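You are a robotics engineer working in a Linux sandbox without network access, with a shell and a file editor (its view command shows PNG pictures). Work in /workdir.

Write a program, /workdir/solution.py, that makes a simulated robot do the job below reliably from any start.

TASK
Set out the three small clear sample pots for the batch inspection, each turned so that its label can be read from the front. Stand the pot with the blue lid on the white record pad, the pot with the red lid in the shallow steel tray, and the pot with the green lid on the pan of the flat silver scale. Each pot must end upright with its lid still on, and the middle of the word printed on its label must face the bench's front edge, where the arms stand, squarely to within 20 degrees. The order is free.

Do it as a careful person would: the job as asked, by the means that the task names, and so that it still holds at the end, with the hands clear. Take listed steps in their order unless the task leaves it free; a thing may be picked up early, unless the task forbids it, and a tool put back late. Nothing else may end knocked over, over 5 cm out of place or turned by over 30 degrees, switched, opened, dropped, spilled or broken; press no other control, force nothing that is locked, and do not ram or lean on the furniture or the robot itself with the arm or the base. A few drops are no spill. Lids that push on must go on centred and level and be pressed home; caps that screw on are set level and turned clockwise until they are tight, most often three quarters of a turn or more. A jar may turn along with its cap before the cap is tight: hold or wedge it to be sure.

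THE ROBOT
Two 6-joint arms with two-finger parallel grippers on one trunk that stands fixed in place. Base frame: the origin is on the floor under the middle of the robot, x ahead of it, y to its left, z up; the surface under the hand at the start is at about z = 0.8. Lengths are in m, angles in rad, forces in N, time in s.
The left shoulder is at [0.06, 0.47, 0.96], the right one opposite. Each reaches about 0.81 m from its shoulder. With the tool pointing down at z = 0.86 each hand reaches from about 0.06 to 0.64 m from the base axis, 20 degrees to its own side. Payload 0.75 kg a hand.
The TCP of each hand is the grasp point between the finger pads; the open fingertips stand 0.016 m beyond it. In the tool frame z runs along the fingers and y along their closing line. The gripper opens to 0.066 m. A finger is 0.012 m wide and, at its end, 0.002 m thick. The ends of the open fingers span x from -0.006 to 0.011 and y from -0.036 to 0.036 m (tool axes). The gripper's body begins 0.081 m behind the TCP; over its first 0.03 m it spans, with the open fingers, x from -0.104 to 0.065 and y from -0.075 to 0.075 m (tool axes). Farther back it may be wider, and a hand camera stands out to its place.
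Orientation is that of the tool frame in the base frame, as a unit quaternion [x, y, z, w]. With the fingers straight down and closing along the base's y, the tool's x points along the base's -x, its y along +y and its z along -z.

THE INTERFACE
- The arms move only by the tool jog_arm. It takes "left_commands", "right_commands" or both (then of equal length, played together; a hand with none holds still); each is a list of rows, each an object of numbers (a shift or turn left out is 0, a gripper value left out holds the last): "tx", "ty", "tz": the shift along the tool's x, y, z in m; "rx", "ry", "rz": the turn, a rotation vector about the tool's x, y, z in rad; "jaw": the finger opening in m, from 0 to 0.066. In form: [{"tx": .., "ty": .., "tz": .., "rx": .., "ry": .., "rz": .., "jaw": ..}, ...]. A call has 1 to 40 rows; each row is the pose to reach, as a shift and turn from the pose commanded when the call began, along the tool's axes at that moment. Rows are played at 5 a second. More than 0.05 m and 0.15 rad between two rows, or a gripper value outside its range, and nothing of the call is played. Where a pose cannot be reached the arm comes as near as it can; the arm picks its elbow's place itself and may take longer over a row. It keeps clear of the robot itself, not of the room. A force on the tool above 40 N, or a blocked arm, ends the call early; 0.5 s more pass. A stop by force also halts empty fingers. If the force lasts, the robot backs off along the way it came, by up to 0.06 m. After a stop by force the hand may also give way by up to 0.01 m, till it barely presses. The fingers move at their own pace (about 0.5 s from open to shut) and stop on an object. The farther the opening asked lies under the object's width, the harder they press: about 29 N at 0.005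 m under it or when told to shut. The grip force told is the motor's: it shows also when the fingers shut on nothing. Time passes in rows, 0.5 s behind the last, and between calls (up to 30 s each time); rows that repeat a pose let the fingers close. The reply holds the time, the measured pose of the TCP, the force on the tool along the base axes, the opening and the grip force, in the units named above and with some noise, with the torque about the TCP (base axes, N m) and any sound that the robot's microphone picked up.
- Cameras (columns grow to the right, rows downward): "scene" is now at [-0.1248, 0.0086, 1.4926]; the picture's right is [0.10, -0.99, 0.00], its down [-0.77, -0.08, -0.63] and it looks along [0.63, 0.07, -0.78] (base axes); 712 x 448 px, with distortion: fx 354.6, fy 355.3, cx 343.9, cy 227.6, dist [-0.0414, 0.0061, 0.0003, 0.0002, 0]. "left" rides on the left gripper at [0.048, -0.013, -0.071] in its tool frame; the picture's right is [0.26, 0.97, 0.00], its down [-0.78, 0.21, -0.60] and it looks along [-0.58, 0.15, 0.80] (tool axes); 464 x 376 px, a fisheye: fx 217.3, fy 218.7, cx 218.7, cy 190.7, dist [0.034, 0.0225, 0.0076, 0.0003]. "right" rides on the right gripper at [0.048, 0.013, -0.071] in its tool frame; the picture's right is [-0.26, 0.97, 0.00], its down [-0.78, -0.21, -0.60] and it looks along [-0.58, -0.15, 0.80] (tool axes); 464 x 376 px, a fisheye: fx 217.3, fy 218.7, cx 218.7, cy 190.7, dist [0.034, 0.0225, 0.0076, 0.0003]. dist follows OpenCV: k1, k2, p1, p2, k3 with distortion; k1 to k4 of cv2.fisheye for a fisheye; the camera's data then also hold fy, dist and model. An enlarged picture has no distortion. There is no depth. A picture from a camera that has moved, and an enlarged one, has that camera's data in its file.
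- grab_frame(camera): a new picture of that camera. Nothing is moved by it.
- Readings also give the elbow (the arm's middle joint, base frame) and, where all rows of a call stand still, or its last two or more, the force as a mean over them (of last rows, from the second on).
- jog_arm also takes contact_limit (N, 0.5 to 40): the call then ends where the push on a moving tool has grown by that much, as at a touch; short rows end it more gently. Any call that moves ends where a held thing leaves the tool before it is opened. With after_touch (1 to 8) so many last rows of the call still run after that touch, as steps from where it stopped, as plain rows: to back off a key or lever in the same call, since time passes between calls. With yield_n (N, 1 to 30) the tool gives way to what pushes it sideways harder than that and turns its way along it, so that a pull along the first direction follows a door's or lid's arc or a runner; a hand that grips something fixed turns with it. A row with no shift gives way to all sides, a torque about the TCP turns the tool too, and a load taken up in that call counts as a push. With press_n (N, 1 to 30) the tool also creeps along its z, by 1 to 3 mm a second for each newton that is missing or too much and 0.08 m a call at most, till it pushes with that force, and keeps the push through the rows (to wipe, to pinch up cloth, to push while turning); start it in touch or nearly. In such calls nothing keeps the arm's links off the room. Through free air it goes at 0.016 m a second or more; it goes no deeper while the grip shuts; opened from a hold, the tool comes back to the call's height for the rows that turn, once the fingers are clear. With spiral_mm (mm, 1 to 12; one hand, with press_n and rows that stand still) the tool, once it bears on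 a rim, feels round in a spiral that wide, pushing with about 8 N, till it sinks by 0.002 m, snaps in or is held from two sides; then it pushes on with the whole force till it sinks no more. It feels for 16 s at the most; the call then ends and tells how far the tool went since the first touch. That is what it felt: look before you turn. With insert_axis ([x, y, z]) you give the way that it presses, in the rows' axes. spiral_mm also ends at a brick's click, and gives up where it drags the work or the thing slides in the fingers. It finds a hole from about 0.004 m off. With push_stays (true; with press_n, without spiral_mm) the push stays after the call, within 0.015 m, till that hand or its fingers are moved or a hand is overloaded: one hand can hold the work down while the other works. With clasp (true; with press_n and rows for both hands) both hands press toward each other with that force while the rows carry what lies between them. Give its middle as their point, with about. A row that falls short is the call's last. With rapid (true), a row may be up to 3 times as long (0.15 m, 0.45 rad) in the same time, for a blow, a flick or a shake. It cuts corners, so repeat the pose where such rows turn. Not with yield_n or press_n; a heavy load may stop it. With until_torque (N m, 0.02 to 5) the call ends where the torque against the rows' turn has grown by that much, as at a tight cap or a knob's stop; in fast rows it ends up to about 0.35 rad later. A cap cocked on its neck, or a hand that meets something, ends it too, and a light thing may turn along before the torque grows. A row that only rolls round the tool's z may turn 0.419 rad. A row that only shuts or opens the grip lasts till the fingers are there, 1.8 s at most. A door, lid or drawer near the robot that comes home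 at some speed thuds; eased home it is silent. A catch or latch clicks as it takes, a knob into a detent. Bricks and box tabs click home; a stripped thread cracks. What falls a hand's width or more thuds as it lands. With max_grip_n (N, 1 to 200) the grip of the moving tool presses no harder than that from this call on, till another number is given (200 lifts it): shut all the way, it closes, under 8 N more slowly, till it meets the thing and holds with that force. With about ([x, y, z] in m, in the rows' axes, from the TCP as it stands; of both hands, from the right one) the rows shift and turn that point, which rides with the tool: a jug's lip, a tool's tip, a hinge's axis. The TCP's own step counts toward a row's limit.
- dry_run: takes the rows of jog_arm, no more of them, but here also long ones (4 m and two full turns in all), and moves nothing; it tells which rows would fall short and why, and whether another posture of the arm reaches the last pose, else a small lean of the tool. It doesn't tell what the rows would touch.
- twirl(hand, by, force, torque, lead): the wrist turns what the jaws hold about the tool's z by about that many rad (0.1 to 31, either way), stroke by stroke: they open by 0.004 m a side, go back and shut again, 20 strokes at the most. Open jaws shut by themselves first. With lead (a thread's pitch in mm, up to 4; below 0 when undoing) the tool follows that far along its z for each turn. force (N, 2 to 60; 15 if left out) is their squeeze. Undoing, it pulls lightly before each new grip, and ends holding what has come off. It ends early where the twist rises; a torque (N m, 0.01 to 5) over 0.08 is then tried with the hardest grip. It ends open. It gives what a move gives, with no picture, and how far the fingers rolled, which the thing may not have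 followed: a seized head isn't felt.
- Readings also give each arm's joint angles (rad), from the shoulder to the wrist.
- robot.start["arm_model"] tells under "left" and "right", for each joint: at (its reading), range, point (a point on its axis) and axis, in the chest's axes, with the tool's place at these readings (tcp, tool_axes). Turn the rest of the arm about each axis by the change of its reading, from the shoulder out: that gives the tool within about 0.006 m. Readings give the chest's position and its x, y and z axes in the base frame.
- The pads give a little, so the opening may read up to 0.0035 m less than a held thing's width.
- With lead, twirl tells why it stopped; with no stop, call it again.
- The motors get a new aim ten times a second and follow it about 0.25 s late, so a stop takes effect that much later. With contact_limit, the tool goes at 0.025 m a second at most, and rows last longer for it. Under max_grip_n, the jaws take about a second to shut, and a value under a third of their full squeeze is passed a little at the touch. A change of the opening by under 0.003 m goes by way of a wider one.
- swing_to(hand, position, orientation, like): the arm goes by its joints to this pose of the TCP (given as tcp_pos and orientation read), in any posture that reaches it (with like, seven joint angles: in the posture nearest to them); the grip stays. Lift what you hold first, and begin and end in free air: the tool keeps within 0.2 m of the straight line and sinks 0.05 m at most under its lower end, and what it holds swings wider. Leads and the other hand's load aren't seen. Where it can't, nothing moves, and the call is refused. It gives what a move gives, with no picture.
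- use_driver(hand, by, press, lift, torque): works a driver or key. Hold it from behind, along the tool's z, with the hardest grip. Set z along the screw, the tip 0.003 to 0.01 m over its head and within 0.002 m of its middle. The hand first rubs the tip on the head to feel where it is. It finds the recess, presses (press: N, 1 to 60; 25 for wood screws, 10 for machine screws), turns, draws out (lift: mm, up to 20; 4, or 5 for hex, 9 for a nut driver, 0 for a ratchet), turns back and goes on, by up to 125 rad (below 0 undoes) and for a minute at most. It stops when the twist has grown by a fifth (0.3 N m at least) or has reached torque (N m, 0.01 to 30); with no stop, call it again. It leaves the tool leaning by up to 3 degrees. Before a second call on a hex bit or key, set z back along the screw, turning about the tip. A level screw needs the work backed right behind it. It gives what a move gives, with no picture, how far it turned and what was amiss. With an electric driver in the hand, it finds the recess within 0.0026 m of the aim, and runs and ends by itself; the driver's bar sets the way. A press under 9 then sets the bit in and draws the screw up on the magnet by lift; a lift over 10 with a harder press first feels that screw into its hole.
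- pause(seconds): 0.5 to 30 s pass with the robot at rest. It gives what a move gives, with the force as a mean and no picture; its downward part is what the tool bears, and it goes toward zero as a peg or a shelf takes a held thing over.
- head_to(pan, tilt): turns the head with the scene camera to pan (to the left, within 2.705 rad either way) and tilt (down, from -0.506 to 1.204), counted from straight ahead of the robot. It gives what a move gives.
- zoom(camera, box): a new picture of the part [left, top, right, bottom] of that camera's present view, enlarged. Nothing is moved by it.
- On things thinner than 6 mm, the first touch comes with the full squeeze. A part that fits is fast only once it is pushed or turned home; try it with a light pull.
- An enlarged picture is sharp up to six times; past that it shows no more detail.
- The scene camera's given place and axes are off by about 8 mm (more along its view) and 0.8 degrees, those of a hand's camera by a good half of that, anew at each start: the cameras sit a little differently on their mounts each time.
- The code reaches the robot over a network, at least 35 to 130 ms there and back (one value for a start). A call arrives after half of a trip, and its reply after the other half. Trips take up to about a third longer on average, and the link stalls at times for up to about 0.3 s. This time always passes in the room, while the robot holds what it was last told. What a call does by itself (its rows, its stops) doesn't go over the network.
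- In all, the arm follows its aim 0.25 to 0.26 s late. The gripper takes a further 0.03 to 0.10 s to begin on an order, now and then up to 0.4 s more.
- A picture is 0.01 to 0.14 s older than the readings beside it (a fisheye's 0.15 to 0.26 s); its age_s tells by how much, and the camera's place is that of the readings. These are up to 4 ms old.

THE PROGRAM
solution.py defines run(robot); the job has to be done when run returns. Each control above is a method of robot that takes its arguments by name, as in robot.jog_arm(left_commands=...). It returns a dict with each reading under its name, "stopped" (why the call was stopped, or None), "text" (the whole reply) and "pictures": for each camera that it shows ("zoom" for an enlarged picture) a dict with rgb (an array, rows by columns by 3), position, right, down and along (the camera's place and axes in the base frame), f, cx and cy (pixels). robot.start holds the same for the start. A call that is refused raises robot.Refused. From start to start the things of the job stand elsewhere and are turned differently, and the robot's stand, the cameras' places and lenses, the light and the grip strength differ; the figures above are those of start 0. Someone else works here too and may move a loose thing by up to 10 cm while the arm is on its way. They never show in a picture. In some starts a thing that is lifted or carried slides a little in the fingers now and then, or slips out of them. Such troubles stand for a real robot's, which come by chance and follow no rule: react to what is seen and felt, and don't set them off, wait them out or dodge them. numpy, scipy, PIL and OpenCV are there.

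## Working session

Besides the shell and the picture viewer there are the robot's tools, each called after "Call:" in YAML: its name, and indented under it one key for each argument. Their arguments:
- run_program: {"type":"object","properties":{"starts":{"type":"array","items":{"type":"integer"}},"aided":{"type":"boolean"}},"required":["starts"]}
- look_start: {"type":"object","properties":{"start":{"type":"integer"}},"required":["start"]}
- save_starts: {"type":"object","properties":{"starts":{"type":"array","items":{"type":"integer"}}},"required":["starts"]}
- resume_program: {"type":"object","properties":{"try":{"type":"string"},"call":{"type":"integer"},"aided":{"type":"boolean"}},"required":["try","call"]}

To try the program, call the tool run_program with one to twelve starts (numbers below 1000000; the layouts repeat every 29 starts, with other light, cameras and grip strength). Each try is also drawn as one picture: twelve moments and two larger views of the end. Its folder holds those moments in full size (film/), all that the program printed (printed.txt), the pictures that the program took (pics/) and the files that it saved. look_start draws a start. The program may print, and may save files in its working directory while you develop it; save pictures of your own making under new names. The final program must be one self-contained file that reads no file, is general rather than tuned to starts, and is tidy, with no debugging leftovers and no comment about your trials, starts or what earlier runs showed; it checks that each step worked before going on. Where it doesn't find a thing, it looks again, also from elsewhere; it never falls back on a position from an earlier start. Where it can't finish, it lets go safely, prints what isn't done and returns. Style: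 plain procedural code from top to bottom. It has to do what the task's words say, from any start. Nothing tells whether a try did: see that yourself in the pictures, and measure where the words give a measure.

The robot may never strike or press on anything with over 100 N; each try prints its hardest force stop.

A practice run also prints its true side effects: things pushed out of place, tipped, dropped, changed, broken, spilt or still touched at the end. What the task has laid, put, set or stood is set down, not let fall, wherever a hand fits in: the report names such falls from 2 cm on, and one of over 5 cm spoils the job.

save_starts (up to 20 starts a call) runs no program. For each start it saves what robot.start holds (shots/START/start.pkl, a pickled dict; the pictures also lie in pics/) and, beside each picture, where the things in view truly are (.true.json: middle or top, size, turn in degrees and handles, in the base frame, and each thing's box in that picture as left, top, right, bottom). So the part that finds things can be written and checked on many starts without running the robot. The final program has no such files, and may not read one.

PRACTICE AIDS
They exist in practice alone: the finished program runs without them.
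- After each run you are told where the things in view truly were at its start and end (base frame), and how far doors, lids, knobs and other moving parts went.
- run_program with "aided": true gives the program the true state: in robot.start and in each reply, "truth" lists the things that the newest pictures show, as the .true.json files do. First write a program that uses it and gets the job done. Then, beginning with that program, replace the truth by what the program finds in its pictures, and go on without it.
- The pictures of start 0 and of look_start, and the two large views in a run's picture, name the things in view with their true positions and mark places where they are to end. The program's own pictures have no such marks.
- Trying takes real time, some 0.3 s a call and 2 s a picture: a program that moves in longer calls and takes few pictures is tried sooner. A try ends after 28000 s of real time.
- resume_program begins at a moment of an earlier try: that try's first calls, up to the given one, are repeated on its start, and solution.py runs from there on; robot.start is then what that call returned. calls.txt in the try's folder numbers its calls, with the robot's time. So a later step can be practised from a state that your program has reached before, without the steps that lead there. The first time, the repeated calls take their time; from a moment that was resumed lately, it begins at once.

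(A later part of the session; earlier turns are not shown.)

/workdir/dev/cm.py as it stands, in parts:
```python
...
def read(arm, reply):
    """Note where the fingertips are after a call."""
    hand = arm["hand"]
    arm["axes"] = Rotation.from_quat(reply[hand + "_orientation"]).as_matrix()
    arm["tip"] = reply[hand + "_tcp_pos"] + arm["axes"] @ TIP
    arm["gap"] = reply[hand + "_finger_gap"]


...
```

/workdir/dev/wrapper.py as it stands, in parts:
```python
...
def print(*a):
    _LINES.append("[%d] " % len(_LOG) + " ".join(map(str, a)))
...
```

Call:
run_program:
  starts: [1,2,3,6,9,11,12,14,20,25]
  aided: true

```text
start 1: the program ran to its end; ended at 101 s after 95 calls; force stops 0; side effects: none; picture: runs/007_start1/film.png
truly, at the start (base frame, m): retain pot middle [0.48, 0.2, 0.841], turned -35.0 degrees; batch record pad middle [0.319, 0.244, 0.804], turned -107.0 degrees; reject pot middle [0.52, 0.01, 0.841], turned -145.0 degrees; steel tray middle [0.333, -0.004, 0.809], turned -2.0 degrees; quality sample pot middle [0.575, -0.107, 0.841], turned -35.0 degrees; check scale pan top [0.388, -0.21, 0.818], turned -90.0 degrees; blue pot lid middle [0.48, 0.2, 0.879], turned -35.0 degrees; check scale middle [0.37, -0.21, 0.809], turned -90.0 degrees; green pot lid middle [0.575, -0.107, 0.879], turned -35.0 degrees; check scale tare button middle [0.284, -0.265, 0.819], slid to -0.0 (shut 0.0, open 0.002); red pot lid middle [0.52, 0.01, 0.879], turned -145.0 degrees; green capped syringe middle [0.575, 0.22, 0.837], turned -90.0 degrees; grey capped syringe middle [0.575, 0.245, 0.837], turned -90.0 degrees; blue sample rack middle [0.575, 0.27, 0.817], turned -90.0 degrees; syringe middle [0.733, -0.142, 0.884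], turned -90.0 degrees; syringe middle [0.733, -0.108, 0.884], turned -90.0 degrees
truly, at the end (base frame, m): retain pot middle [0.319, 0.247, 0.849], turned -89.0 degrees; batch record pad middle [0.32, 0.243, 0.804], turned -106.0 degrees; reject pot middle [0.331, -0.012, 0.845], turned -91.0 degrees; steel tray middle [0.333, -0.004, 0.809], turned -2.0 degrees; quality sample pot middle [0.386, -0.202, 0.859], turned -89.0 degrees; check scale pan top [0.388, -0.21, 0.818], turned -90.0 degrees; row lifter switch middle [0.312, -0.645, 0.888], turned to 45.0 degrees (shut -45.0, open 45.0); red emergency stop button middle [0.407, -0.645, 0.907], slid to 0.0 (shut 0.0, open 0.007); blue pot lid middle [0.319, 0.247, 0.887], turned -89.0 degrees; nest stops switch middle [0.312, -0.735, 0.888], turned to -45.0 degrees (shut -45.0, open 45.0); check scale tare button middle [0.284, -0.265, 0.819], slid to -0.0 (shut 0.0, open 0.002); green pot lid middle [0.386, -0.202, 0.897], turned -89.0 degrees; blue reset button middle [0.405, -0.735, 0.885], slid to -0.0 (shut 0.0, open 0.004); check scale middle [0.37, -0.21, 0.809], turned -90.0 degrees; pre-inked stamp middle [0.435, 0.72, 0.833], turned -84.0 degrees; green start button middle [0.53, 0.668, 0.86], slid to -0.0 (shut 0.0, open 0.004)
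truly, parts that move: check scale tare button slides from 0 (shut) to 2 (open) mm: -0 at the start, -0 to -0 on the way, -0 at the end; green start button slides from 0 (shut) to 4 (open) mm: -0 at the start, -0 to -0 on the way, -0 at the end; row lifter switch turns from -45 (shut) to 45 (open) degrees: 45 at the start, 45 to 45 on the way, 45 at the end; red emergency stop button slides from 0 (shut) to 7 (open) mm: 0 at the start, 0 to 0 on the way, 0 at the end; nest stops switch turns from -45 (shut) to 45 (open) degrees: -45 at the start, -45 to -45 on the way, -45 at the end; front belt switch turns from -50 (shut) to 50 (open) degrees: 0 at the start, 0 to 0 on the way, 0 at the end; blue reset button slides from 0 (shut) to 4 (open) mm: -0 at the start, -0 to -0 on the way, -0 at the end; white lamp test button slides from 0 (shut) to 4 (open) mm: -0 at the start, -0 to -0 on the way, -0 at the end
[94]   end [ 0.3792 -0.2046  0.904 ] 0.92 0.8 0.003

start 2: the program ran to its end; ended at 98 s after 94 calls; force stops 0; side effects: none; picture: runs/007_start2/film.png
truly, at the start (base frame, m): retain pot middle [0.48, 0.1, 0.841], turned -35.0 degrees; batch record pad middle [0.281, 0.151, 0.804], turned -69.0 degrees; reject pot middle [0.52, -0.09, 0.841], turned -145.0 degrees; steel tray middle [0.317, -0.083, 0.809], turned -67.0 degrees; quality sample pot middle [0.575, -0.207, 0.841], turned -35.0 degrees; check scale pan top [0.388, -0.31, 0.818], turned -90.0 degrees; blue pot lid middle [0.48, 0.1, 0.879], turned -35.0 degrees; check scale middle [0.37, -0.31, 0.809], turned -90.0 degrees; red pot lid middle [0.52, -0.09, 0.879], turned -145.0 degrees; green pot lid middle [0.575, -0.207, 0.879], turned -35.0 degrees; check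 scale tare button middle [0.284, -0.365, 0.819], slid to -0.0 (shut 0.0, open 0.002); green capped syringe middle [0.575, 0.12, 0.837], turned -90.0 degrees; grey capped syringe middle [0.575, 0.145, 0.837], turned -90.0 degrees; blue sample rack middle [0.575, 0.17, 0.817], turned -90.0 degrees; syringe middle [0.733, -0.242, 0.884], turned -90.0 degrees; syringe middle [0.733, 0.102, 0.884], turned -90.0 degrees
truly, at the end (base frame, m): retain pot middle [0.282, 0.146, 0.849], turned -92.0 degrees; batch record pad middle [0.282, 0.149, 0.804], turned -69.0 degrees; reject pot middle [0.32, -0.081, 0.845], turned -91.0 degrees; steel tray middle [0.317, -0.083, 0.809], turned -67.0 degrees; quality sample pot middle [0.386, -0.302, 0.859], turned -91.0 degrees; check scale pan top [0.388, -0.31, 0.818], turned -90.0 degrees; green pot lid middle [0.386, -0.302, 0.897], turned -91.0 degrees; check scale tare button middle [0.284, -0.365, 0.819], slid to -0.0 (shut 0.0, open 0.002); check scale middle [0.37, -0.31, 0.809], turned -90.0 degrees; row lifter switch middle [0.312, -0.745, 0.888], turned to 45.0 degrees (shut -45.0, open 45.0); pre-inked stamp middle [0.435, 0.62, 0.833], turned -84.0 degrees; red emergency stop button middle [0.407, -0.745, 0.907], slid to 0.0 (shut 0.0, open 0.007); green start button middle [0.53, 0.568, 0.86], slid to -0.0 (shut 0.0, open 0.004); blue pot lid middle [0.282, 0.146, 0.887], turned -92.0 degrees; leak tester lid middle [0.576, 0.64, 0.914], turned to -0.0 degrees (shut 0.0, open 105.0); nest stops switch middle [0.312, -0.835, 0.888], turned to -45.0 degrees (shut -45.0, open 45.0)
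truly, parts that move: check scale tare button slides from 0 (shut) to 2 (open) mm: -0 at the start, -0 to -0 on the way, -0 at the end; row lifter switch turns from -45 (shut) to 45 (open) degrees: 45 at the start, 45 to 45 on the way, 45 at the end; red emergency stop button slides from 0 (shut) to 7 (open) mm: 0 at the start, 0 to 0 on the way, 0 at the end; nest stops switch turns from -45 (shut) to 45 (open) degrees: -45 at the start, -45 to -45 on the way, -45 at the end; blue reset button slides from 0 (shut) to 4 (open) mm: -0 at the start, -0 to -0 on the way, -0 at the end; green start button slides from 0 (shut) to 4 (open) mm: -0 at the start, -0 to -0 on the way, -0 at the end; leak tester lid turns from 0 (shut) to 105 (open) degrees: -0 at the start, -0 to -0 on the way, -0 at the end
[93]   end [ 0.3911 -0.294   0.904 ] 0.73 -1.2 0.017

start 3: the program ran to its end; ended at 99 s after 90 calls; force stops 0; side effects: none; picture: runs/007_start3/film.png
truly, at the start (base frame, m): retain pot middle [0.48, 0.2, 0.841], turned -35.0 degrees; batch record pad middle [0.342, 0.333, 0.804], turned -101.0 degrees; reject pot middle [0.52, 0.01, 0.841], turned -145.0 degrees; steel tray middle [0.357, 0.03, 0.809], turned -84.0 degrees; quality sample pot middle [0.575, -0.107, 0.841], turned -35.0 degrees; check scale pan top [0.388, -0.21, 0.818], turned -90.0 degrees; check scale middle [0.37, -0.21, 0.809], turned -90.0 degrees; red pot lid middle [0.52, 0.01, 0.879], turned -145.0 degrees; check scale tare button middle [0.284, -0.265, 0.819], slid to -0.0 (shut 0.0, open 0.002); green pot lid middle [0.575, -0.107, 0.879], turned -35.0 degrees; blue pot lid middle [0.48, 0.2, 0.879], turned -35.0 degrees; green capped syringe middle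 [0.575, 0.22, 0.837], turned -90.0 degrees; grey capped syringe middle [0.575, 0.245, 0.837], turned -90.0 degrees; blue sample rack middle [0.575, 0.27, 0.817], turned -90.0 degrees
truly, at the end (base frame, m): retain pot middle [0.342, 0.334, 0.849], turned -89.0 degrees; batch record pad middle [0.342, 0.333, 0.804], turned -101.0 degrees; reject pot middle [0.357, 0.033, 0.845], turned -90.0 degrees; steel tray middle [0.357, 0.03, 0.809], turned -84.0 degrees; quality sample pot middle [0.384, -0.203, 0.859], turned -88.0 degrees; check scale pan top [0.388, -0.21, 0.818], turned -90.0 degrees; blue pot lid middle [0.342, 0.334, 0.887], turned -89.0 degrees; row lifter switch middle [0.312, -0.645, 0.888], turned to 45.0 degrees (shut -45.0, open 45.0); red emergency stop button middle [0.407, -0.645, 0.907], slid to 0.0 (shut 0.0, open 0.007); nest stops switch middle [0.312, -0.735, 0.888], turned to -45.0 degrees (shut -45.0, open 45.0); check scale tare button middle [0.284, -0.265, 0.819], slid to -0.0 (shut 0.0, open 0.002); green pot lid middle [0.384, -0.203, 0.897], turned -88.0 degrees; blue reset button middle [0.405, -0.735, 0.885], slid to -0.0 (shut 0.0, open 0.004); check scale middle [0.37, -0.21, 0.809], turned -90.0 degrees; pre-inked stamp middle [0.435, 0.72, 0.833], turned -84.0 degrees; green start button middle [0.53, 0.668, 0.86], slid to -0.0 (shut 0.0, open 0.004)
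truly, parts that move: check scale tare button slides from 0 (shut) to 2 (open) mm: -0 at the start, -0 to -0 on the way, -0 at the end; green start button slides from 0 (shut) to 4 (open) mm: -0 at the start, -0 to -0 on the way, -0 at the end; row lifter switch turns from -45 (shut) to 45 (open) degrees: 45 at the start, 45 to 45 on the way, 45 at the end; red emergency stop button slides from 0 (shut) to 7 (open) mm: 0 at the start, 0 to 0 on the way, 0 at the end; blue reset button slides from 0 (shut) to 4 (open) mm: -0 at the start, -0 to -0 on the way, -0 at the end; nest stops switch turns from -45 (shut) to 45 (open) degrees: -45 at the start, -45 to -45 on the way, -45 at the end; front conveyor belt slides from -1 (shut) to 1 (open) mm: 0 at the start, 0 to 0 on the way, 0 at the end
[89]   end [ 0.3884 -0.21    0.904 ] 0.88 1.0 0.014

start 6: the program ran to its end; ended at 105 s after 94 calls; force stops 0; side effects: none; picture: runs/007_start6/film.png
truly, at the start (base frame, m): retain pot middle [0.53, 0.15, 0.841], turned -35.0 degrees; batch record pad middle [0.369, 0.265, 0.804], turned -42.0 degrees; reject pot middle [0.57, -0.04, 0.841], turned -145.0 degrees; steel tray middle [0.36, -0.029, 0.809], turned -63.0 degrees; quality sample pot middle [0.625, -0.157, 0.841], turned -35.0 degrees; check scale pan top [0.438, -0.26, 0.818], turned -90.0 degrees; check scale middle [0.42, -0.26, 0.809], turned -90.0 degrees; check scale tare button middle [0.334, -0.315, 0.819], slid to -0.0 (shut 0.0, open 0.002); pre-inked stamp middle [0.485, 0.67, 0.833], turned -84.0 degrees; red pot lid middle [0.57, -0.04, 0.879], turned -145.0 degrees; green pot lid middle [0.625, -0.157, 0.879], turned -35.0 degrees; green start button middle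 [0.58, 0.618, 0.86], slid to -0.0 (shut 0.0, open 0.004); leak tester lid middle [0.626, 0.69, 0.914], turned to -0.0 degrees (shut 0.0, open 105.0); top left drawer middle [0.443, 0.737, 0.668], slid to 0.0 (shut 0.0, open 0.36); blue pot lid middle [0.53, 0.15, 0.879], turned -35.0 degrees; sponge middle [0.68, 0.83, 0.816]
truly, at the end (base frame, m): retain pot middle [0.37, 0.268, 0.849], turned -90.0 degrees; batch record pad middle [0.37, 0.264, 0.804], turned -42.0 degrees; reject pot middle [0.355, -0.031, 0.845], turned -91.0 degrees; steel tray middle [0.36, -0.029, 0.809], turned -63.0 degrees; quality sample pot middle [0.447, -0.263, 0.859], turned -91.0 degrees; check scale pan top [0.438, -0.26, 0.818], turned -90.0 degrees; blue pot lid middle [0.37, 0.268, 0.887], turned -90.0 degrees; row lifter switch middle [0.362, -0.695, 0.888], turned to 45.0 degrees (shut -45.0, open 45.0); check scale tare button middle [0.334, -0.315, 0.819], slid to -0.0 (shut 0.0, open 0.002); green pot lid middle [0.447, -0.263, 0.897], turned -91.0 degrees; red emergency stop button middle [0.457, -0.695, 0.907], slid to 0.0 (shut 0.0, open 0.007); nest stops switch middle [0.362, -0.785, 0.888], turned to -45.0 degrees (shut -45.0, open 45.0); check scale middle [0.42, -0.26, 0.809], turned -90.0 degrees; pre-inked stamp middle [0.485, 0.67, 0.833], turned -84.0 degrees; green start button middle [0.58, 0.618, 0.86], slid to -0.0 (shut 0.0, open 0.004)
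truly, parts that move: check scale tare button slides from 0 (shut) to 2 (open) mm: -0 at the start, -0 to -0 on the way, -0 at the end; green start button slides from 0 (shut) to 4 (open) mm: -0 at the start, -0 to -0 on the way, -0 at the end; leak tester lid turns from 0 (shut) to 105 (open) degrees: -0 at the start, -0 to -0 on the way, -0 at the end; top left drawer slides from 0 (shut) to 360 (open) mm: 0 at the start, 0 to 0 on the way, 0 at the end; row lifter switch turns from -45 (shut) to 45 (open) degrees: 45 at the start, 45 to 45 on the way, 45 at the end; red emergency stop button slides from 0 (shut) to 7 (open) mm: 0 at the start, 0 to 0 on the way, 0 at the end; nest stops switch turns from -45 (shut) to 45 (open) degrees: -45 at the start, -45 to -45 on the way, -45 at the end; blue reset button slides from 0 (shut) to 4 (open) mm: -0 at the start, -0 to -0 on the way, -0 at the end
[93]   end [ 0.4418 -0.2669  0.904 ] 0.94 -0.3 0.003

start 9: the program ran to its end; ended at 99 s after 94 calls; force stops 0; side effects: none; picture: runs/007_start9/film.png
truly, at the start (base frame, m): retain pot middle [0.48, 0.1, 0.841], turned -35.0 degrees; batch record pad middle [0.269, 0.122, 0.804], turned -103.0 degrees; reject pot middle [0.52, -0.09, 0.841], turned -145.0 degrees; steel tray middle [0.342, -0.082, 0.809], turned -50.0 degrees; quality sample pot middle [0.575, -0.207, 0.841], turned -35.0 degrees; check scale pan top [0.388, -0.31, 0.818], turned -90.0 degrees; blue pot lid middle [0.48, 0.1, 0.879], turned -35.0 degrees; red pot lid middle [0.52, -0.09, 0.879], turned -145.0 degrees; green capped syringe middle [0.575, 0.12, 0.837], turned -90.0 degrees; grey capped syringe middle [0.575, 0.145, 0.837], turned -90.0 degrees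; check scale middle [0.37, -0.31, 0.809], turned -90.0 degrees; blue sample rack middle [0.575, 0.17, 0.817], turned -90.0 degrees; check scale tare button middle [0.284, -0.365, 0.819], slid to -0.0 (shut 0.0, open 0.002); green pot lid middle [0.575, -0.207, 0.879], turned -35.0 degrees; syringe middle [0.733, 0.067, 0.884], turned -90.0 degrees; syringe middle [0.733, 0.102, 0.884], turned -90.0 degrees
truly, at the end (base frame, m): retain pot middle [0.27, 0.126, 0.849], turned -89.0 degrees; batch record pad middle [0.269, 0.122, 0.804], turned -103.0 degrees; reject pot middle [0.343, -0.074, 0.845], turned -90.0 degrees; steel tray middle [0.342, -0.082, 0.809], turned -50.0 degrees; quality sample pot middle [0.386, -0.303, 0.859], turned -91.0 degrees; check scale pan top [0.388, -0.31, 0.818], turned -90.0 degrees; green pot lid middle [0.386, -0.303, 0.897], turned -91.0 degrees; check scale tare button middle [0.284, -0.365, 0.819], slid to -0.0 (shut 0.0, open 0.002); check scale middle [0.37, -0.31, 0.809], turned -90.0 degrees; row lifter switch middle [0.312, -0.745, 0.888], turned to 45.0 degrees (shut -45.0, open 45.0); pre-inked stamp middle [0.435, 0.62, 0.833], turned -84.0 degrees; red emergency stop button middle [0.407, -0.745, 0.907], slid to 0.0 (shut 0.0, open 0.007); green start button middle [0.53, 0.568, 0.86], slid to -0.0 (shut 0.0, open 0.004); blue pot lid middle [0.27, 0.126, 0.887], turned -89.0 degrees; leak tester lid middle [0.576, 0.64, 0.914], turned to -0.0 degrees (shut 0.0, open 105.0); nest stops switch middle [0.312, -0.835, 0.888], turned to -45.0 degrees (shut -45.0, open 45.0)
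truly, parts that move: check scale tare button slides from 0 (shut) to 2 (open) mm: -0 at the start, -0 to -0 on the way, -0 at the end; row lifter switch turns from -45 (shut) to 45 (open) degrees: 45 at the start, 45 to 45 on the way, 45 at the end; red emergency stop button slides from 0 (shut) to 7 (open) mm: 0 at the start, 0 to 0 on the way, 0 at the end; nest stops switch turns from -45 (shut) to 45 (open) degrees: -45 at the start, -45 to -45 on the way, -45 at the end; blue reset button slides from 0 (shut) to 4 (open) mm: -0 at the start, -0 to -0 on the way, -0 at the end; green start button slides from 0 (shut) to 4 (open) mm: -0 at the start, -0 to -0 on the way, -0 at the end; leak tester lid turns from 0 (shut) to 105 (open) degrees: -0 at the start, -0 to -0 on the way, -0 at the end; front conveyor belt slides from -1 (shut) to 1 (open) mm: 0 at the start, 0 to 0 on the way, 0 at the end
[93]   end [ 0.3814 -0.3215  0.904 ] 0.66 -1.2 0.016

start 11: the program ran to its end; ended at 93 s after 89 calls; force stops 0; side effects: none; picture: runs/007_start11/film.png
truly, at the start (base frame, m): retain pot middle [0.53, 0.15, 0.841], turned -35.0 degrees; batch record pad middle [0.333, 0.14, 0.804], turned -95.0 degrees; reject pot middle [0.57, -0.04, 0.841], turned -145.0 degrees; steel tray middle [0.383, -0.042, 0.809], turned 175.0 degrees; quality sample pot middle [0.625, -0.157, 0.841], turned -35.0 degrees; check scale pan top [0.438, -0.26, 0.818], turned -90.0 degrees; check scale middle [0.42, -0.26, 0.809], turned -90.0 degrees; check scale tare button middle [0.334, -0.315, 0.819], slid to -0.0 (shut 0.0, open 0.002); red pot lid middle [0.57, -0.04, 0.879], turned -145.0 degrees; blue pot lid middle [0.53, 0.15, 0.879],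 turned -35.0 degrees; green pot lid middle [0.625, -0.157, 0.879], turned -35.0 degrees; green capped syringe middle [0.625, 0.17, 0.837], turned -90.0 degrees; grey capped syringe middle [0.625, 0.195, 0.837], turned -90.0 degrees
truly, at the end (base frame, m): retain pot middle [0.335, 0.141, 0.849], turned -89.0 degrees; batch record pad middle [0.333, 0.14, 0.804], turned -95.0 degrees; reject pot middle [0.392, -0.038, 0.845], turned -88.0 degrees; steel tray middle [0.383, -0.042, 0.809], turned 175.0 degrees; quality sample pot middle [0.436, -0.242, 0.859], turned -88.0 degrees; check scale pan top [0.438, -0.26, 0.818], turned -90.0 degrees; row lifter switch middle [0.362, -0.695, 0.888], turned to 45.0 degrees (shut -45.0, open 45.0); check scale tare button middle [0.334, -0.315, 0.819], slid to -0.0 (shut 0.0, open 0.002); green pot lid middle [0.436, -0.242, 0.897], turned -88.0 degrees; red emergency stop button middle [0.457, -0.695, 0.907], slid to 0.0 (shut 0.0, open 0.007); check scale middle [0.42, -0.26, 0.809], turned -90.0 degrees; nest stops switch middle [0.362, -0.785, 0.888], turned to -45.0 degrees (shut -45.0, open 45.0); blue pot lid middle [0.335, 0.141, 0.887], turned -89.0 degrees; pre-inked stamp middle [0.485, 0.67, 0.833], turned -84.0 degrees; blue reset button middle [0.455, -0.785, 0.885], slid to -0.0 (shut 0.0, open 0.004); green start button middle [0.58, 0.618, 0.86], slid to -0.0 (shut 0.0, open 0.004)
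truly, parts that move: check scale tare button slides from 0 (shut) to 2 (open) mm: -0 at the start, -0 to -0 on the way, -0 at the end; green start button slides from 0 (shut) to 4 (open) mm: -0 at the start, -0 to -0 on the way, -0 at the end; row lifter switch turns from -45 (shut) to 45 (open) degrees: 45 at the start, 45 to 45 on the way, 45 at the end; red emergency stop button slides from 0 (shut) to 7 (open) mm: 0 at the start, 0 to 0 on the way, 0 at the end; nest stops switch turns from -45 (shut) to 45 (open) degrees: -45 at the start, -45 to -45 on the way, -45 at the end; front conveyor belt slides from -1 (shut) to 1 (open) mm: 0 at the start, 0 to 0 on the way, 0 at the end; blue reset button slides from 0 (shut) to 4 (open) mm: -0 at the start, -0 to -0 on the way, -0 at the end
[88]   end [ 0.4291 -0.2428  0.904 ] 0.71 1.5 0.014

start 12: the program ran to its end; ended at 103 s after 96 calls; force stops 0; side effects: none; picture: runs/007_start12/film.png
truly, at the start (base frame, m): retain pot middle [0.53, 0.2, 0.841], turned -35.0 degrees; batch record pad middle [0.321, 0.205, 0.804], turned -94.0 degrees; reject pot middle [0.57, 0.01, 0.841], turned -145.0 degrees; steel tray middle [0.355, -0.011, 0.809], turned 118.0 degrees; quality sample pot middle [0.625, -0.107, 0.841], turned -35.0 degrees; check scale pan top [0.438, -0.21, 0.818], turned -90.0 degrees; pre-inked stamp middle [0.485, 0.72, 0.833], turned -84.0 degrees; check scale middle [0.42, -0.21, 0.809], turned -90.0 degrees; check scale tare button middle [0.334, -0.265, 0.819], slid to -0.0 (shut 0.0, open 0.002); green start button middle [0.58, 0.668, 0.86], slid to -0.0 (shut 0.0, open 0.004); leak tester lid middle [0.626, 0.74, 0.914], turned to -0.0 degrees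 (shut 0.0, open 105.0); red pot lid middle [0.57, 0.01, 0.879], turned -145.0 degrees; green pot lid middle [0.625, -0.107, 0.879], turned -35.0 degrees; top left drawer middle [0.444, 0.787, 0.668], slid to 0.0 (shut 0.0, open 0.36); blue pot lid middle [0.53, 0.2, 0.879], turned -35.0 degrees; sponge middle [0.68, 0.88, 0.816]
truly, at the end (base frame, m): retain pot middle [0.319, 0.207, 0.849], turned -89.0 degrees; batch record pad middle [0.321, 0.205, 0.804], turned -94.0 degrees; reject pot middle [0.361, 0.01, 0.845], turned -87.0 degrees; steel tray middle [0.355, -0.011, 0.809], turned 118.0 degrees; quality sample pot middle [0.448, -0.218, 0.859], turned -90.0 degrees; check scale pan top [0.438, -0.21, 0.818], turned -90.0 degrees; row lifter switch middle [0.362, -0.645, 0.888], turned to 45.0 degrees (shut -45.0, open 45.0); red emergency stop button middle [0.457, -0.645, 0.907], slid to 0.0 (shut 0.0, open 0.007); blue pot lid middle [0.319, 0.207, 0.887], turned -89.0 degrees; check scale tare button middle [0.334, -0.265, 0.819], slid to -0.0 (shut 0.0, open 0.002); nest stops switch middle [0.362, -0.735, 0.888], turned to -45.0 degrees (shut -45.0, open 45.0); green pot lid middle [0.448, -0.218, 0.897], turned -90.0 degrees; blue reset button middle [0.455, -0.735, 0.885], slid to -0.0 (shut 0.0, open 0.004); check scale middle [0.42, -0.21, 0.809], turned -90.0 degrees; pre-inked stamp middle [0.485, 0.72, 0.833], turned -84.0 degrees; green start button middle [0.58, 0.668, 0.86], slid to -0.0 (shut 0.0, open 0.004)
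truly, parts that move: check scale tare button slides from 0 (shut) to 2 (open) mm: -0 at the start, -0 to -0 on the way, -0 at the end; green start button slides from 0 (shut) to 4 (open) mm: -0 at the start, -0 to -0 on the way, -0 at the end; leak tester lid turns from 0 (shut) to 105 (open) degrees: -0 at the start, -0 to -0 on the way, -0 at the end; top left drawer slides from 0 (shut) to 360 (open) mm: 0 at the start, 0 to 0 on the way, 0 at the end; row lifter switch turns from -45 (shut) to 45 (open) degrees: 45 at the start, 45 to 45 on the way, 45 at the end; nest stops switch turns from -45 (shut) to 45 (open) degrees: -45 at the start, -45 to -45 on the way, -45 at the end; front belt switch turns from -50 (shut) to 50 (open) degrees: 0 at the start, 0 to 0 on the way, 0 at the end; blue reset button slides from 0 (shut) to 4 (open) mm: -0 at the start, -0 to -0 on the way, -0 at the end
[95]   end [ 0.424  -0.2097  0.904 ] 0.7 -0.3 0.017

start 14: the program ran to its end; ended at 97 s after 91 calls; force stops 0; side effects: none; picture: runs/007_start14/film.png
truly, at the start (base frame, m): retain pot middle [0.48, 0.15, 0.841], turned -35.0 degrees; batch record pad middle [0.409, 0.291, 0.804], turned 35.0 degrees; reject pot middle [0.52, -0.04, 0.841], turned -145.0 degrees; steel tray middle [0.299, -0.067, 0.809], turned -5.0 degrees; quality sample pot middle [0.575, -0.157, 0.841], turned -35.0 degrees; check scale pan top [0.388, -0.26, 0.818], turned -90.0 degrees; check scale middle [0.37, -0.26, 0.809], turned -90.0 degrees; green pot lid middle [0.575, -0.157, 0.879], turned -35.0 degrees; blue pot lid middle [0.48, 0.15, 0.879], turned -35.0 degrees; check scale tare button middle [0.284, -0.315, 0.819], slid to -0.0 (shut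 0.0, open 0.002); red pot lid middle [0.52, -0.04, 0.879], turned -145.0 degrees; green capped syringe middle [0.575, 0.17, 0.837], turned -90.0 degrees; grey capped syringe middle [0.575, 0.195, 0.837], turned -90.0 degrees; syringe middle [0.733, -0.227, 0.884], turned -90.0 degrees; blue sample rack middle [0.575, 0.22, 0.817], turned -90.0 degrees; syringe middle [0.733, -0.261, 0.884], turned -90.0 degrees
truly, at the end (base frame, m): retain pot middle [0.409, 0.293, 0.849], turned -91.0 degrees; batch record pad middle [0.41, 0.29, 0.804], turned 36.0 degrees; reject pot middle [0.297, -0.064, 0.845], turned -91.0 degrees; steel tray middle [0.299, -0.067, 0.809], turned -5.0 degrees; quality sample pot middle [0.39, -0.255, 0.859], turned -89.0 degrees; check scale pan top [0.388, -0.26, 0.818], turned -90.0 degrees; row lifter switch middle [0.312, -0.695, 0.888], turned to 45.0 degrees (shut -45.0, open 45.0); blue pot lid middle [0.409, 0.293, 0.887], turned -91.0 degrees; check scale tare button middle [0.284, -0.315, 0.819], slid to -0.0 (shut 0.0, open 0.002); green pot lid middle [0.39, -0.255, 0.897], turned -89.0 degrees; red emergency stop button middle [0.407, -0.695, 0.907], slid to 0.0 (shut 0.0, open 0.007); check scale middle [0.37, -0.26, 0.809], turned -90.0 degrees; nest stops switch middle [0.312, -0.785, 0.888], turned to -45.0 degrees (shut -45.0, open 45.0); pre-inked stamp middle [0.435, 0.67, 0.833], turned -84.0 degrees; green start button middle [0.53, 0.618, 0.86], slid to -0.0 (shut 0.0, open 0.004); blue reset button middle [0.405, -0.785, 0.885], slid to -0.0 (shut 0.0, open 0.004)
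truly, parts that move: check scale tare button slides from 0 (shut) to 2 (open) mm: -0 at the start, -0 to -0 on the way, -0 at the end; row lifter switch turns from -45 (shut) to 45 (open) degrees: 45 at the start, 45 to 45 on the way, 45 at the end; red emergency stop button slides from 0 (shut) to 7 (open) mm: 0 at the start, 0 to 0 on the way, 0 at the end; nest stops switch turns from -45 (shut) to 45 (open) degrees: -45 at the start, -45 to -45 on the way, -45 at the end; green start button slides from 0 (shut) to 4 (open) mm: -0 at the start, -0 to -0 on the way, -0 at the end; blue reset button slides from 0 (shut) to 4 (open) mm: -0 at the start, -0 to -0 on the way, -0 at the end; leak tester lid turns from 0 (shut) to 105 (open) degrees: -0 at the start, -0 to -0 on the way, -0 at the end; front conveyor belt slides from -1 (shut) to 1 (open) mm: 0 at the start, 0 to 0 on the way, 0 at the end
[90]   end [ 0.4005 -0.2452  0.904 ] 0.83 0.2 0.017

start 20: the program ran to its end; ended at 100 s after 95 calls; force stops 0; side effects: none; picture: runs/007_start20/film.png
truly, at the start (base frame, m): retain pot middle [0.53, 0.2, 0.841], turned -35.0 degrees; batch record pad middle [0.366, 0.226, 0.804], turned -28.0 degrees; reject pot middle [0.57, 0.01, 0.841], turned -145.0 degrees; steel tray middle [0.341, 0.049, 0.809], turned -177.0 degrees; quality sample pot middle [0.625, -0.107, 0.841], turned -35.0 degrees; check scale pan top [0.438, -0.21, 0.818], turned -90.0 degrees; check scale middle [0.42, -0.21, 0.809], turned -90.0 degrees; check scale tare button middle [0.334, -0.265, 0.819], slid to -0.0 (shut 0.0, open 0.002); blue pot lid middle [0.53, 0.2, 0.879], turned -35.0 degrees; red pot lid middle [0.57, 0.01, 0.879], turned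 -145.0 degrees; green pot lid middle [0.625, -0.107, 0.879], turned -35.0 degrees; green capped syringe middle [0.625, 0.22, 0.837], turned -90.0 degrees; grey capped syringe middle [0.625, 0.245, 0.837], turned -90.0 degrees; blue sample rack middle [0.625, 0.27, 0.817], turned -90.0 degrees
truly, at the end (base frame, m): retain pot middle [0.363, 0.231, 0.849], turned -91.0 degrees; batch record pad middle [0.367, 0.225, 0.804], turned -28.0 degrees; reject pot middle [0.342, 0.052, 0.845], turned -89.0 degrees; steel tray middle [0.341, 0.049, 0.809], turned -177.0 degrees; quality sample pot middle [0.439, -0.22, 0.859], turned -91.0 degrees; check scale pan top [0.438, -0.21, 0.818], turned -90.0 degrees; row lifter switch middle [0.362, -0.645, 0.888], turned to 45.0 degrees (shut -45.0, open 45.0); red emergency stop button middle [0.457, -0.645, 0.907], slid to 0.0 (shut 0.0, open 0.007); blue pot lid middle [0.363, 0.231, 0.887], turned -91.0 degrees; check scale tare button middle [0.334, -0.265, 0.819], slid to -0.0 (shut 0.0, open 0.002); nest stops switch middle [0.362, -0.735, 0.888], turned to -45.0 degrees (shut -45.0, open 45.0); green pot lid middle [0.439, -0.22, 0.897], turned -91.0 degrees; blue reset button middle [0.455, -0.735, 0.885], slid to -0.0 (shut 0.0, open 0.004); check scale middle [0.42, -0.21, 0.809], turned -90.0 degrees; front belt switch middle [0.362, -0.825, 0.888], turned to 0.0 degrees (shut -50.0, open 50.0); pre-inked stamp middle [0.485, 0.72, 0.833], turned -84.0 degrees
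truly, parts that move: check scale tare button slides from 0 (shut) to 2 (open) mm: -0 at the start, -0 to -0 on the way, -0 at the end; green start button slides from 0 (shut) to 4 (open) mm: -0 at the start, -0 to -0 on the way, -0 at the end; row lifter switch turns from -45 (shut) to 45 (open) degrees: 45 at the start, 45 to 45 on the way, 45 at the end; red emergency stop button slides from 0 (shut) to 7 (open) mm: 0 at the start, 0 to 0 on the way, 0 at the end; nest stops switch turns from -45 (shut) to 45 (open) degrees: -45 at the start, -45 to -45 on the way, -45 at the end; blue reset button slides from 0 (shut) to 4 (open) mm: -0 at the start, -0 to -0 on the way, -0 at the end; front belt switch turns from -50 (shut) to 50 (open) degrees: 0 at the start, 0 to 0 on the way, 0 at the end; front conveyor belt slides from -1 (shut) to 1 (open) mm: 0 at the start, 0 to 0 on the way, 0 at the end
[94]   end [ 0.4522 -0.2311  0.904 ] 0.96 -1.5 0.007

start 25: the program ran to its end; ended at 97 s after 93 calls; force stops 0; side effects: none; picture: runs/007_start25/film.png
truly, at the start (base frame, m): retain pot middle [0.53, 0.2, 0.841], turned -35.0 degrees; batch record pad middle [0.398, 0.2, 0.804], turned -92.0 degrees; reject pot middle [0.57, 0.01, 0.841], turned -145.0 degrees; steel tray middle [0.386, 0.003, 0.809], turned -89.0 degrees; quality sample pot middle [0.625, -0.107, 0.841], turned -35.0 degrees; check scale pan top [0.438, -0.21, 0.818], turned -90.0 degrees; blue pot lid middle [0.53, 0.2, 0.879], turned -35.0 degrees; check scale tare button middle [0.334, -0.265, 0.819], slid to -0.0 (shut 0.0, open 0.002); check scale middle [0.42, -0.21, 0.809], turned -90.0 degrees; red pot lid middle [0.57, 0.01, 0.879], turned -145.0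 degrees; green capped syringe middle [0.625, 0.22, 0.837], turned -90.0 degrees; green pot lid middle [0.625, -0.107, 0.879], turned -35.0 degrees; grey capped syringe middle [0.625, 0.245, 0.837], turned -90.0 degrees; blue sample rack middle [0.625, 0.27, 0.817], turned -90.0 degrees
truly, at the end (base frame, m): retain pot middle [0.397, 0.2, 0.849], turned -89.0 degrees; batch record pad middle [0.398, 0.2, 0.804], turned -92.0 degrees; reject pot middle [0.383, 0.013, 0.845], turned -88.0 degrees; steel tray middle [0.386, 0.003, 0.809], turned -89.0 degrees; quality sample pot middle [0.442, -0.205, 0.859], turned -88.0 degrees; check scale pan top [0.438, -0.21, 0.818], turned -90.0 degrees; row lifter switch middle [0.362, -0.645, 0.888], turned to 45.0 degrees (shut -45.0, open 45.0); red emergency stop button middle [0.457, -0.645, 0.907], slid to 0.0 (shut 0.0, open 0.007); check scale tare button middle [0.334, -0.265, 0.819], slid to -0.0 (shut 0.0, open 0.002); nest stops switch middle [0.362, -0.735, 0.888], turned to -45.0 degrees (shut -45.0, open 45.0); blue pot lid middle [0.397, 0.2, 0.887], turned -89.0 degrees; green pot lid middle [0.442, -0.205, 0.897], turned -88.0 degrees; blue reset button middle [0.455, -0.735, 0.885], slid to -0.0 (shut 0.0, open 0.004); check scale middle [0.42, -0.21, 0.809], turned -90.0 degrees; front belt switch middle [0.362, -0.825, 0.888], turned to 0.0 degrees (shut -50.0, open 50.0); pre-inked stamp middle [0.485, 0.72, 0.833], turned -84.0 degrees
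truly, parts that move: check scale tare button slides from 0 (shut) to 2 (open) mm: -0 at the start, -0 to -0 on the way, -0 at the end; green start button slides from 0 (shut) to 4 (open) mm: -0 at the start, -0 to -0 on the way, -0 at the end; row lifter switch turns from -45 (shut) to 45 (open) degrees: 45 at the start, 45 to 45 on the way, 45 at the end; red emergency stop button slides from 0 (shut) to 7 (open) mm: 0 at the start, 0 to 0 on the way, 0 at the end; nest stops switch turns from -45 (shut) to 45 (open) degrees: -45 at the start, -45 to -45 on the way, -45 at the end; front belt switch turns from -50 (shut) to 50 (open) degrees: 0 at the start, 0 to 0 on the way, 0 at the end; white lamp test button slides from 0 (shut) to 4 (open) mm: -0 at the start, -0 to -0 on the way, -0 at the end; blue reset button slides from 0 (shut) to 4 (open) mm: -0 at the start, -0 to -0 on the way, -0 at the end
[92]   end [ 0.4356 -0.1783  0.904 ] 0.61 -1.2 0.069
```

```bash
cd /workdir/dev; grep -l "STOPPED\|SOUND\|MOVED" ../runs/007*/trace.txt; python3 - <<'E'
import glob,re,numpy as np
np.set_printoptions(precision=1,suppress=True,linewidth=200)
num=lambda s:[float(x) for x in re.findall(r'-?\d+\.\d*(?:e-?\d+)?',s)]
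for d in sorted(glob.glob('../runs/007*')):
    L=open(d+'/trace.txt').read().split('\n')
    print(d[8:], 'lid scores min %.2f'%min(num(l)[3] for l in L if ' lid ' in l),'finger min %.2f'%min(num(l)[3] for l in L if 'fingers' in l))
    for i,l in enumerate(L):
        if 'plan' in l: pl=l.split('plan')[1]; sc=num(L[i-1])[3:]
        if ' gap ' in l: g0=np.array(num(L[i+1])[4:]); pre=np.array(num(L[i-1])[4:])
        if 'lifted' in l: g1=np.array(num(L[i+1])[4:]); lf=num(l)
        if ' over ' in l: g2=np.array(num(L[i+1])[4:]); ov=num(l)
        if 'eased' in l: print('  ',pl,sc,'pre',pre*1e3,'grip',g0*1e3,'slide',(g2-g0)*1e3,'lift %.0f over %.0f'%(lf[2]*1e3,ov[2]*1e3),'down',np.array(num(L[i-1]))*1e3)
E
```

```text
007_start1 lid scores min 0.81 finger min 0.49
    left [-33.  15. -88.] [0.74, 0.6, -125.5, 0.035] pre [1.7 0.2 0.4] grip [ 1.8 -0.1  0.1] slide [0.4 0.  0.2] lift 35 over 2 down [ -0.2  -1.2   1.4 -11.   -4. ]
    left [-46.  30.   9.] [0.9, 0.8, 125.0, 0.043] pre [ 0.1 -0.2 -0.4] grip [ 0.1  0.4 -0.5] slide [-0.1 -0.1  0. ] lift 33 over -2 down [ 0.  -0.1 -1.5 -8.  -9. ]
    right [ 35.  25. -19.] [0.97, 0.85, -125.5, 0.009] pre [ 1.3  0.9 -0.4] grip [ 1.2  0.  -0.4] slide [-0.2  0.4  0.4] lift 33 over 3 down [ 0.4  0.4  0.9 -6.  -6. ]
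007_start11 lid scores min 0.76 finger min 0.46
    left [-35.  15. -90.] [0.79, 0.52, -125.0, 0.007] pre [-0.  -1.8 -1.1] grip [-0.1  0.3 -2.4] slide [-0.3  0.4  0.2] lift 34 over 1 down [  0.4  -2.6  -1.5  -7.  -11. ]
    right [40. 35. 95.] [0.96, 0.91, 125.0, 0.003] pre [-2.8 -0.9 -0.3] grip [-2.6 -0.5 -0.5] slide [-0.7 -0.5  1.2] lift 33 over -2 down [-1.5  0.5  8.3 -6.  -1. ]
    right [ 29.  30. -26.] [0.99, 0.68, -125.3, 0.002] pre [-1.3 -1.2 -2. ] grip [-1.2 -0.1 -2.2] slide [ 0.5 -0.2  0.7] lift 33 over 2 down [ 1.6  0.7 -0.5 -9.  -9. ]
007_start12 lid scores min 0.69 finger min 0.51
    left [-31.  15. -85.] [0.74, 0.55, -126.0, 0.0] pre [-0.8 -0.5 -3.1] grip [-1.   0.5 -2.6] slide [-0.1 -0.1  0.1] lift 33 over 1 down [ -0.8  -1.3  -3.  -10.   -6. ]
    left [-43.  35.  13.] [0.94, 0.86, 124.0, 0.033] pre [-0.1 -0.8  0.3] grip [-2.5  0.9  1.5] slide [ 1.2 -0.5 -0.9] lift 32 over 1 down [  0.3  -0.1   0.  -10.    3. ]
    right [ 35.  35. -20.] [0.98, 0.68, -125.8, 0.002] pre [ 0.5 -0.5 -2.8] grip [ 0.5 -0.4 -2.9] slide [ 0.9 -0.6 -0.4] lift 34 over 1 down [  2.3  -0.2  -7.2 -11.   -7. ]
007_start14 lid scores min 0.85 finger min 0.50
    left [-36.  15. -92.] [0.77, 0.72, -124.5, 0.01] pre [ 0.   0.2 -1.1] grip [ 0.2 -0.1 -1.4] slide [0.6 0.1 0.1] lift 32 over 2 down [ 0.2 -0.8  1.1 -7.  -7. ]
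    right [43. 30. 98.] [0.92, 0.91, 125.5, 0.005] pre [-2.1 -1.3 -0.3] grip [-2.3 -0.3 -0.6] slide [ 0.  -0.4  0.1] lift 33 over -1 down [ -0.3   1.8   3.8 -12.   -2. ]
    right [ 32.  25. -23.] [0.97, 0.91, -125.0, 0.003] pre [-0.5 -0.1 -0.5] grip [-0.5 -0.1 -0.4] slide [ 1.4 -0.1 -0.3] lift 35 over -0 down [  1.3  -0.8  -1.3 -11.   -5. ]
007_start2 lid scores min 0.81 finger min 0.46
    left [-41.  15. -98.] [0.81, 0.57, -123.5, 0.0] pre [-1.3 -0.1 -1.4] grip [-0.5  0.1 -2.1] slide [-0.2  0.1  0.4] lift 34 over 0 down [  0.7  -3.9   0.6 -13.   -7. ]
    right [40. 20. 95.] [0.94, 0.94, 125.2, 0.0] pre [ 0.8 -0.4 -0.9] grip [ 1.2 -0.6 -1. ] slide [-0.6 -1.3  0.7] lift 34 over -1 down [-0.7  2.1 -1.1 -9.  -6. ]
    right [ 28.  20. -28.] [0.98, 0.83, -124.2, 0.016] pre [ 0.4 -0.5 -1.6] grip [ 0.4 -0.2 -1.8] slide [ 0.9 -0.4  0.2] lift 35 over 1 down [ 0.4 -0.2  4.6 -9.  -1. ]
007_start20 lid scores min 0.77 finger min 0.43
    left [-31.  15. -87.] [0.75, 0.63, -123.5, 0.0] pre [ 1.3 -0.7 -0.2] grip [ 1.7 -0.1 -0.5] slide [0.4 0.4 0.2] lift 33 over 1 down [  0.4  -0.8  -1.9  -9.  -11. ]
    right [42. 45. 96.] [0.92, 0.91, 125.5, 0.007] pre [ 0.1 -0.2 -0.7] grip [ 0.3  0.4 -1.2] slide [-1.5 -1.1  2.2] lift 37 over 2 down [-1.8  2.3 -3.6 -7.  -4. ]
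    right [ 31.  40. -24.] [0.97, 0.91, -124.5, 0.005] pre [ 0.1  0.7 -1.1] grip [ 0.4 -0.6 -1.8] slide [ 0.5 -0.5  0.4] lift 33 over -1 down [ 0.7 -1.  -1.6 -8.  -2. ]
007_start25 lid scores min 0.68 finger min 0.47
    left [-28.  15. -82.] [0.75, 0.63, -126.0, 0.0] pre [ 0.1  0.8 -1.3] grip [-0.6  0.4 -1.2] slide [0.6 0.2 0. ] lift 34 over -1 down [ -1.1  -2.4  -2.1 -10.   -3. ]
    left [-41.  35.  16.] [0.95, 0.91, 123.5, 0.003] pre [-0.6  0.5 -0.8] grip [-0.3  1.5 -1.3] slide [ 0.  -0.6  1.2] lift 31 over -2 down [-0.6 -0.7  3.7 -5.  -9. ]
    right [ 35.  40. -19.] [0.99, 0.66, -126.5, 0.028] pre [ 0.3  0.3 -1.4] grip [ 1.   0.3 -2.1] slide [ 0.8 -0.8  0.8] lift 33 over 2 down [ 1.7 -1.4 -2.1 -9.   1. ]
007_start3 lid scores min 0.79 finger min 0.40
    left [-33.  15. -88.] [0.75, 0.6, -125.5, 0.0] pre [-1.   0.  -1.6] grip [-0.6  0.4 -1.9] slide [-0.1  0.3  0.2] lift 32 over -1 down [-0.4  1.1 -0.9 -6.  -7. ]
    right [ 45.  35. 101.] [0.95, 0.95, 124.0, 0.005] pre [ 0.2 -0.4  0.3] grip [0.4 0.  0.2] slide [-0.7 -0.9  0.7] lift 35 over 0 down [-1.6  2.2  3.9 -8.  -2. ]
    right [ 34.  25. -20.] [0.98, 0.83, -125.5, 0.003] pre [-1.6 -0.1 -1.8] grip [-1.6 -0.3 -1.4] slide [ 1.1 -0.3  0.7] lift 35 over -0 down [ -0.3  -0.4   2.  -10.   -3. ]
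007_start6 lid scores min 0.78 finger min 0.51
    left [-35.  15. -91.] [0.79, 0.67, -124.0, 0.0] pre [ 1.2 -0.9 -0.9] grip [ 2.6  0.1 -0.4] slide [0.2 0.  0.1] lift 33 over 0 down [ 0.8 -0.2 -1.4 -8.  -9. ]
    right [40. 35. 95.] [0.93, 0.91, 125.5, 0.009] pre [-1.4 -1.1 -0.2] grip [-1.3  0.4 -0.2] slide [ 4.8 -0.1  9.4] lift 33 over 2 down [-0.2  0.8 11.6 -9.  -6. ]
    right [ 29.  30. -26.] [0.98, 0.92, -124.5, 0.033] pre [-0.6 -0.2 -0.5] grip [ 0.5 -0.4 -0.4] slide [-0.9 -0.3  1.1] lift 34 over -1 down [  1.1  -1.3  -8.2  -7.  -11. ]
007_start9 lid scores min 0.80 finger min 0.44
    left [-42.  15. -96.] [0.82, 0.55, -126.5, 0.0] pre [ 3.2 -2.5  4.3] grip [2.9 0.6 4.5] slide [ 0.1 -0.5  0.1] lift 36 over 1 down [-0.2 -1.4 -2.9 -6.  -7. ]
    right [38. 20. 94.] [0.84, 0.6, 124.0, 0.007] pre [-1.2  0.  -1.4] grip [-1.1 -0.3 -1.1] slide [0.5 1.  0. ] lift 35 over 1 down [ -0.7   4.2   0.6 -12.   -7. ]
    right [ 25.  15. -31.] [0.92, 0.6, -123.5, 0.014] pre [-0.2  0.2 -0.9] grip [ 0.3 -0.3 -1. ] slide [0.1 0.4 2.1] lift 37 over 1 down [ 0.3  0.4  2.3 -9.  -7. ]
```

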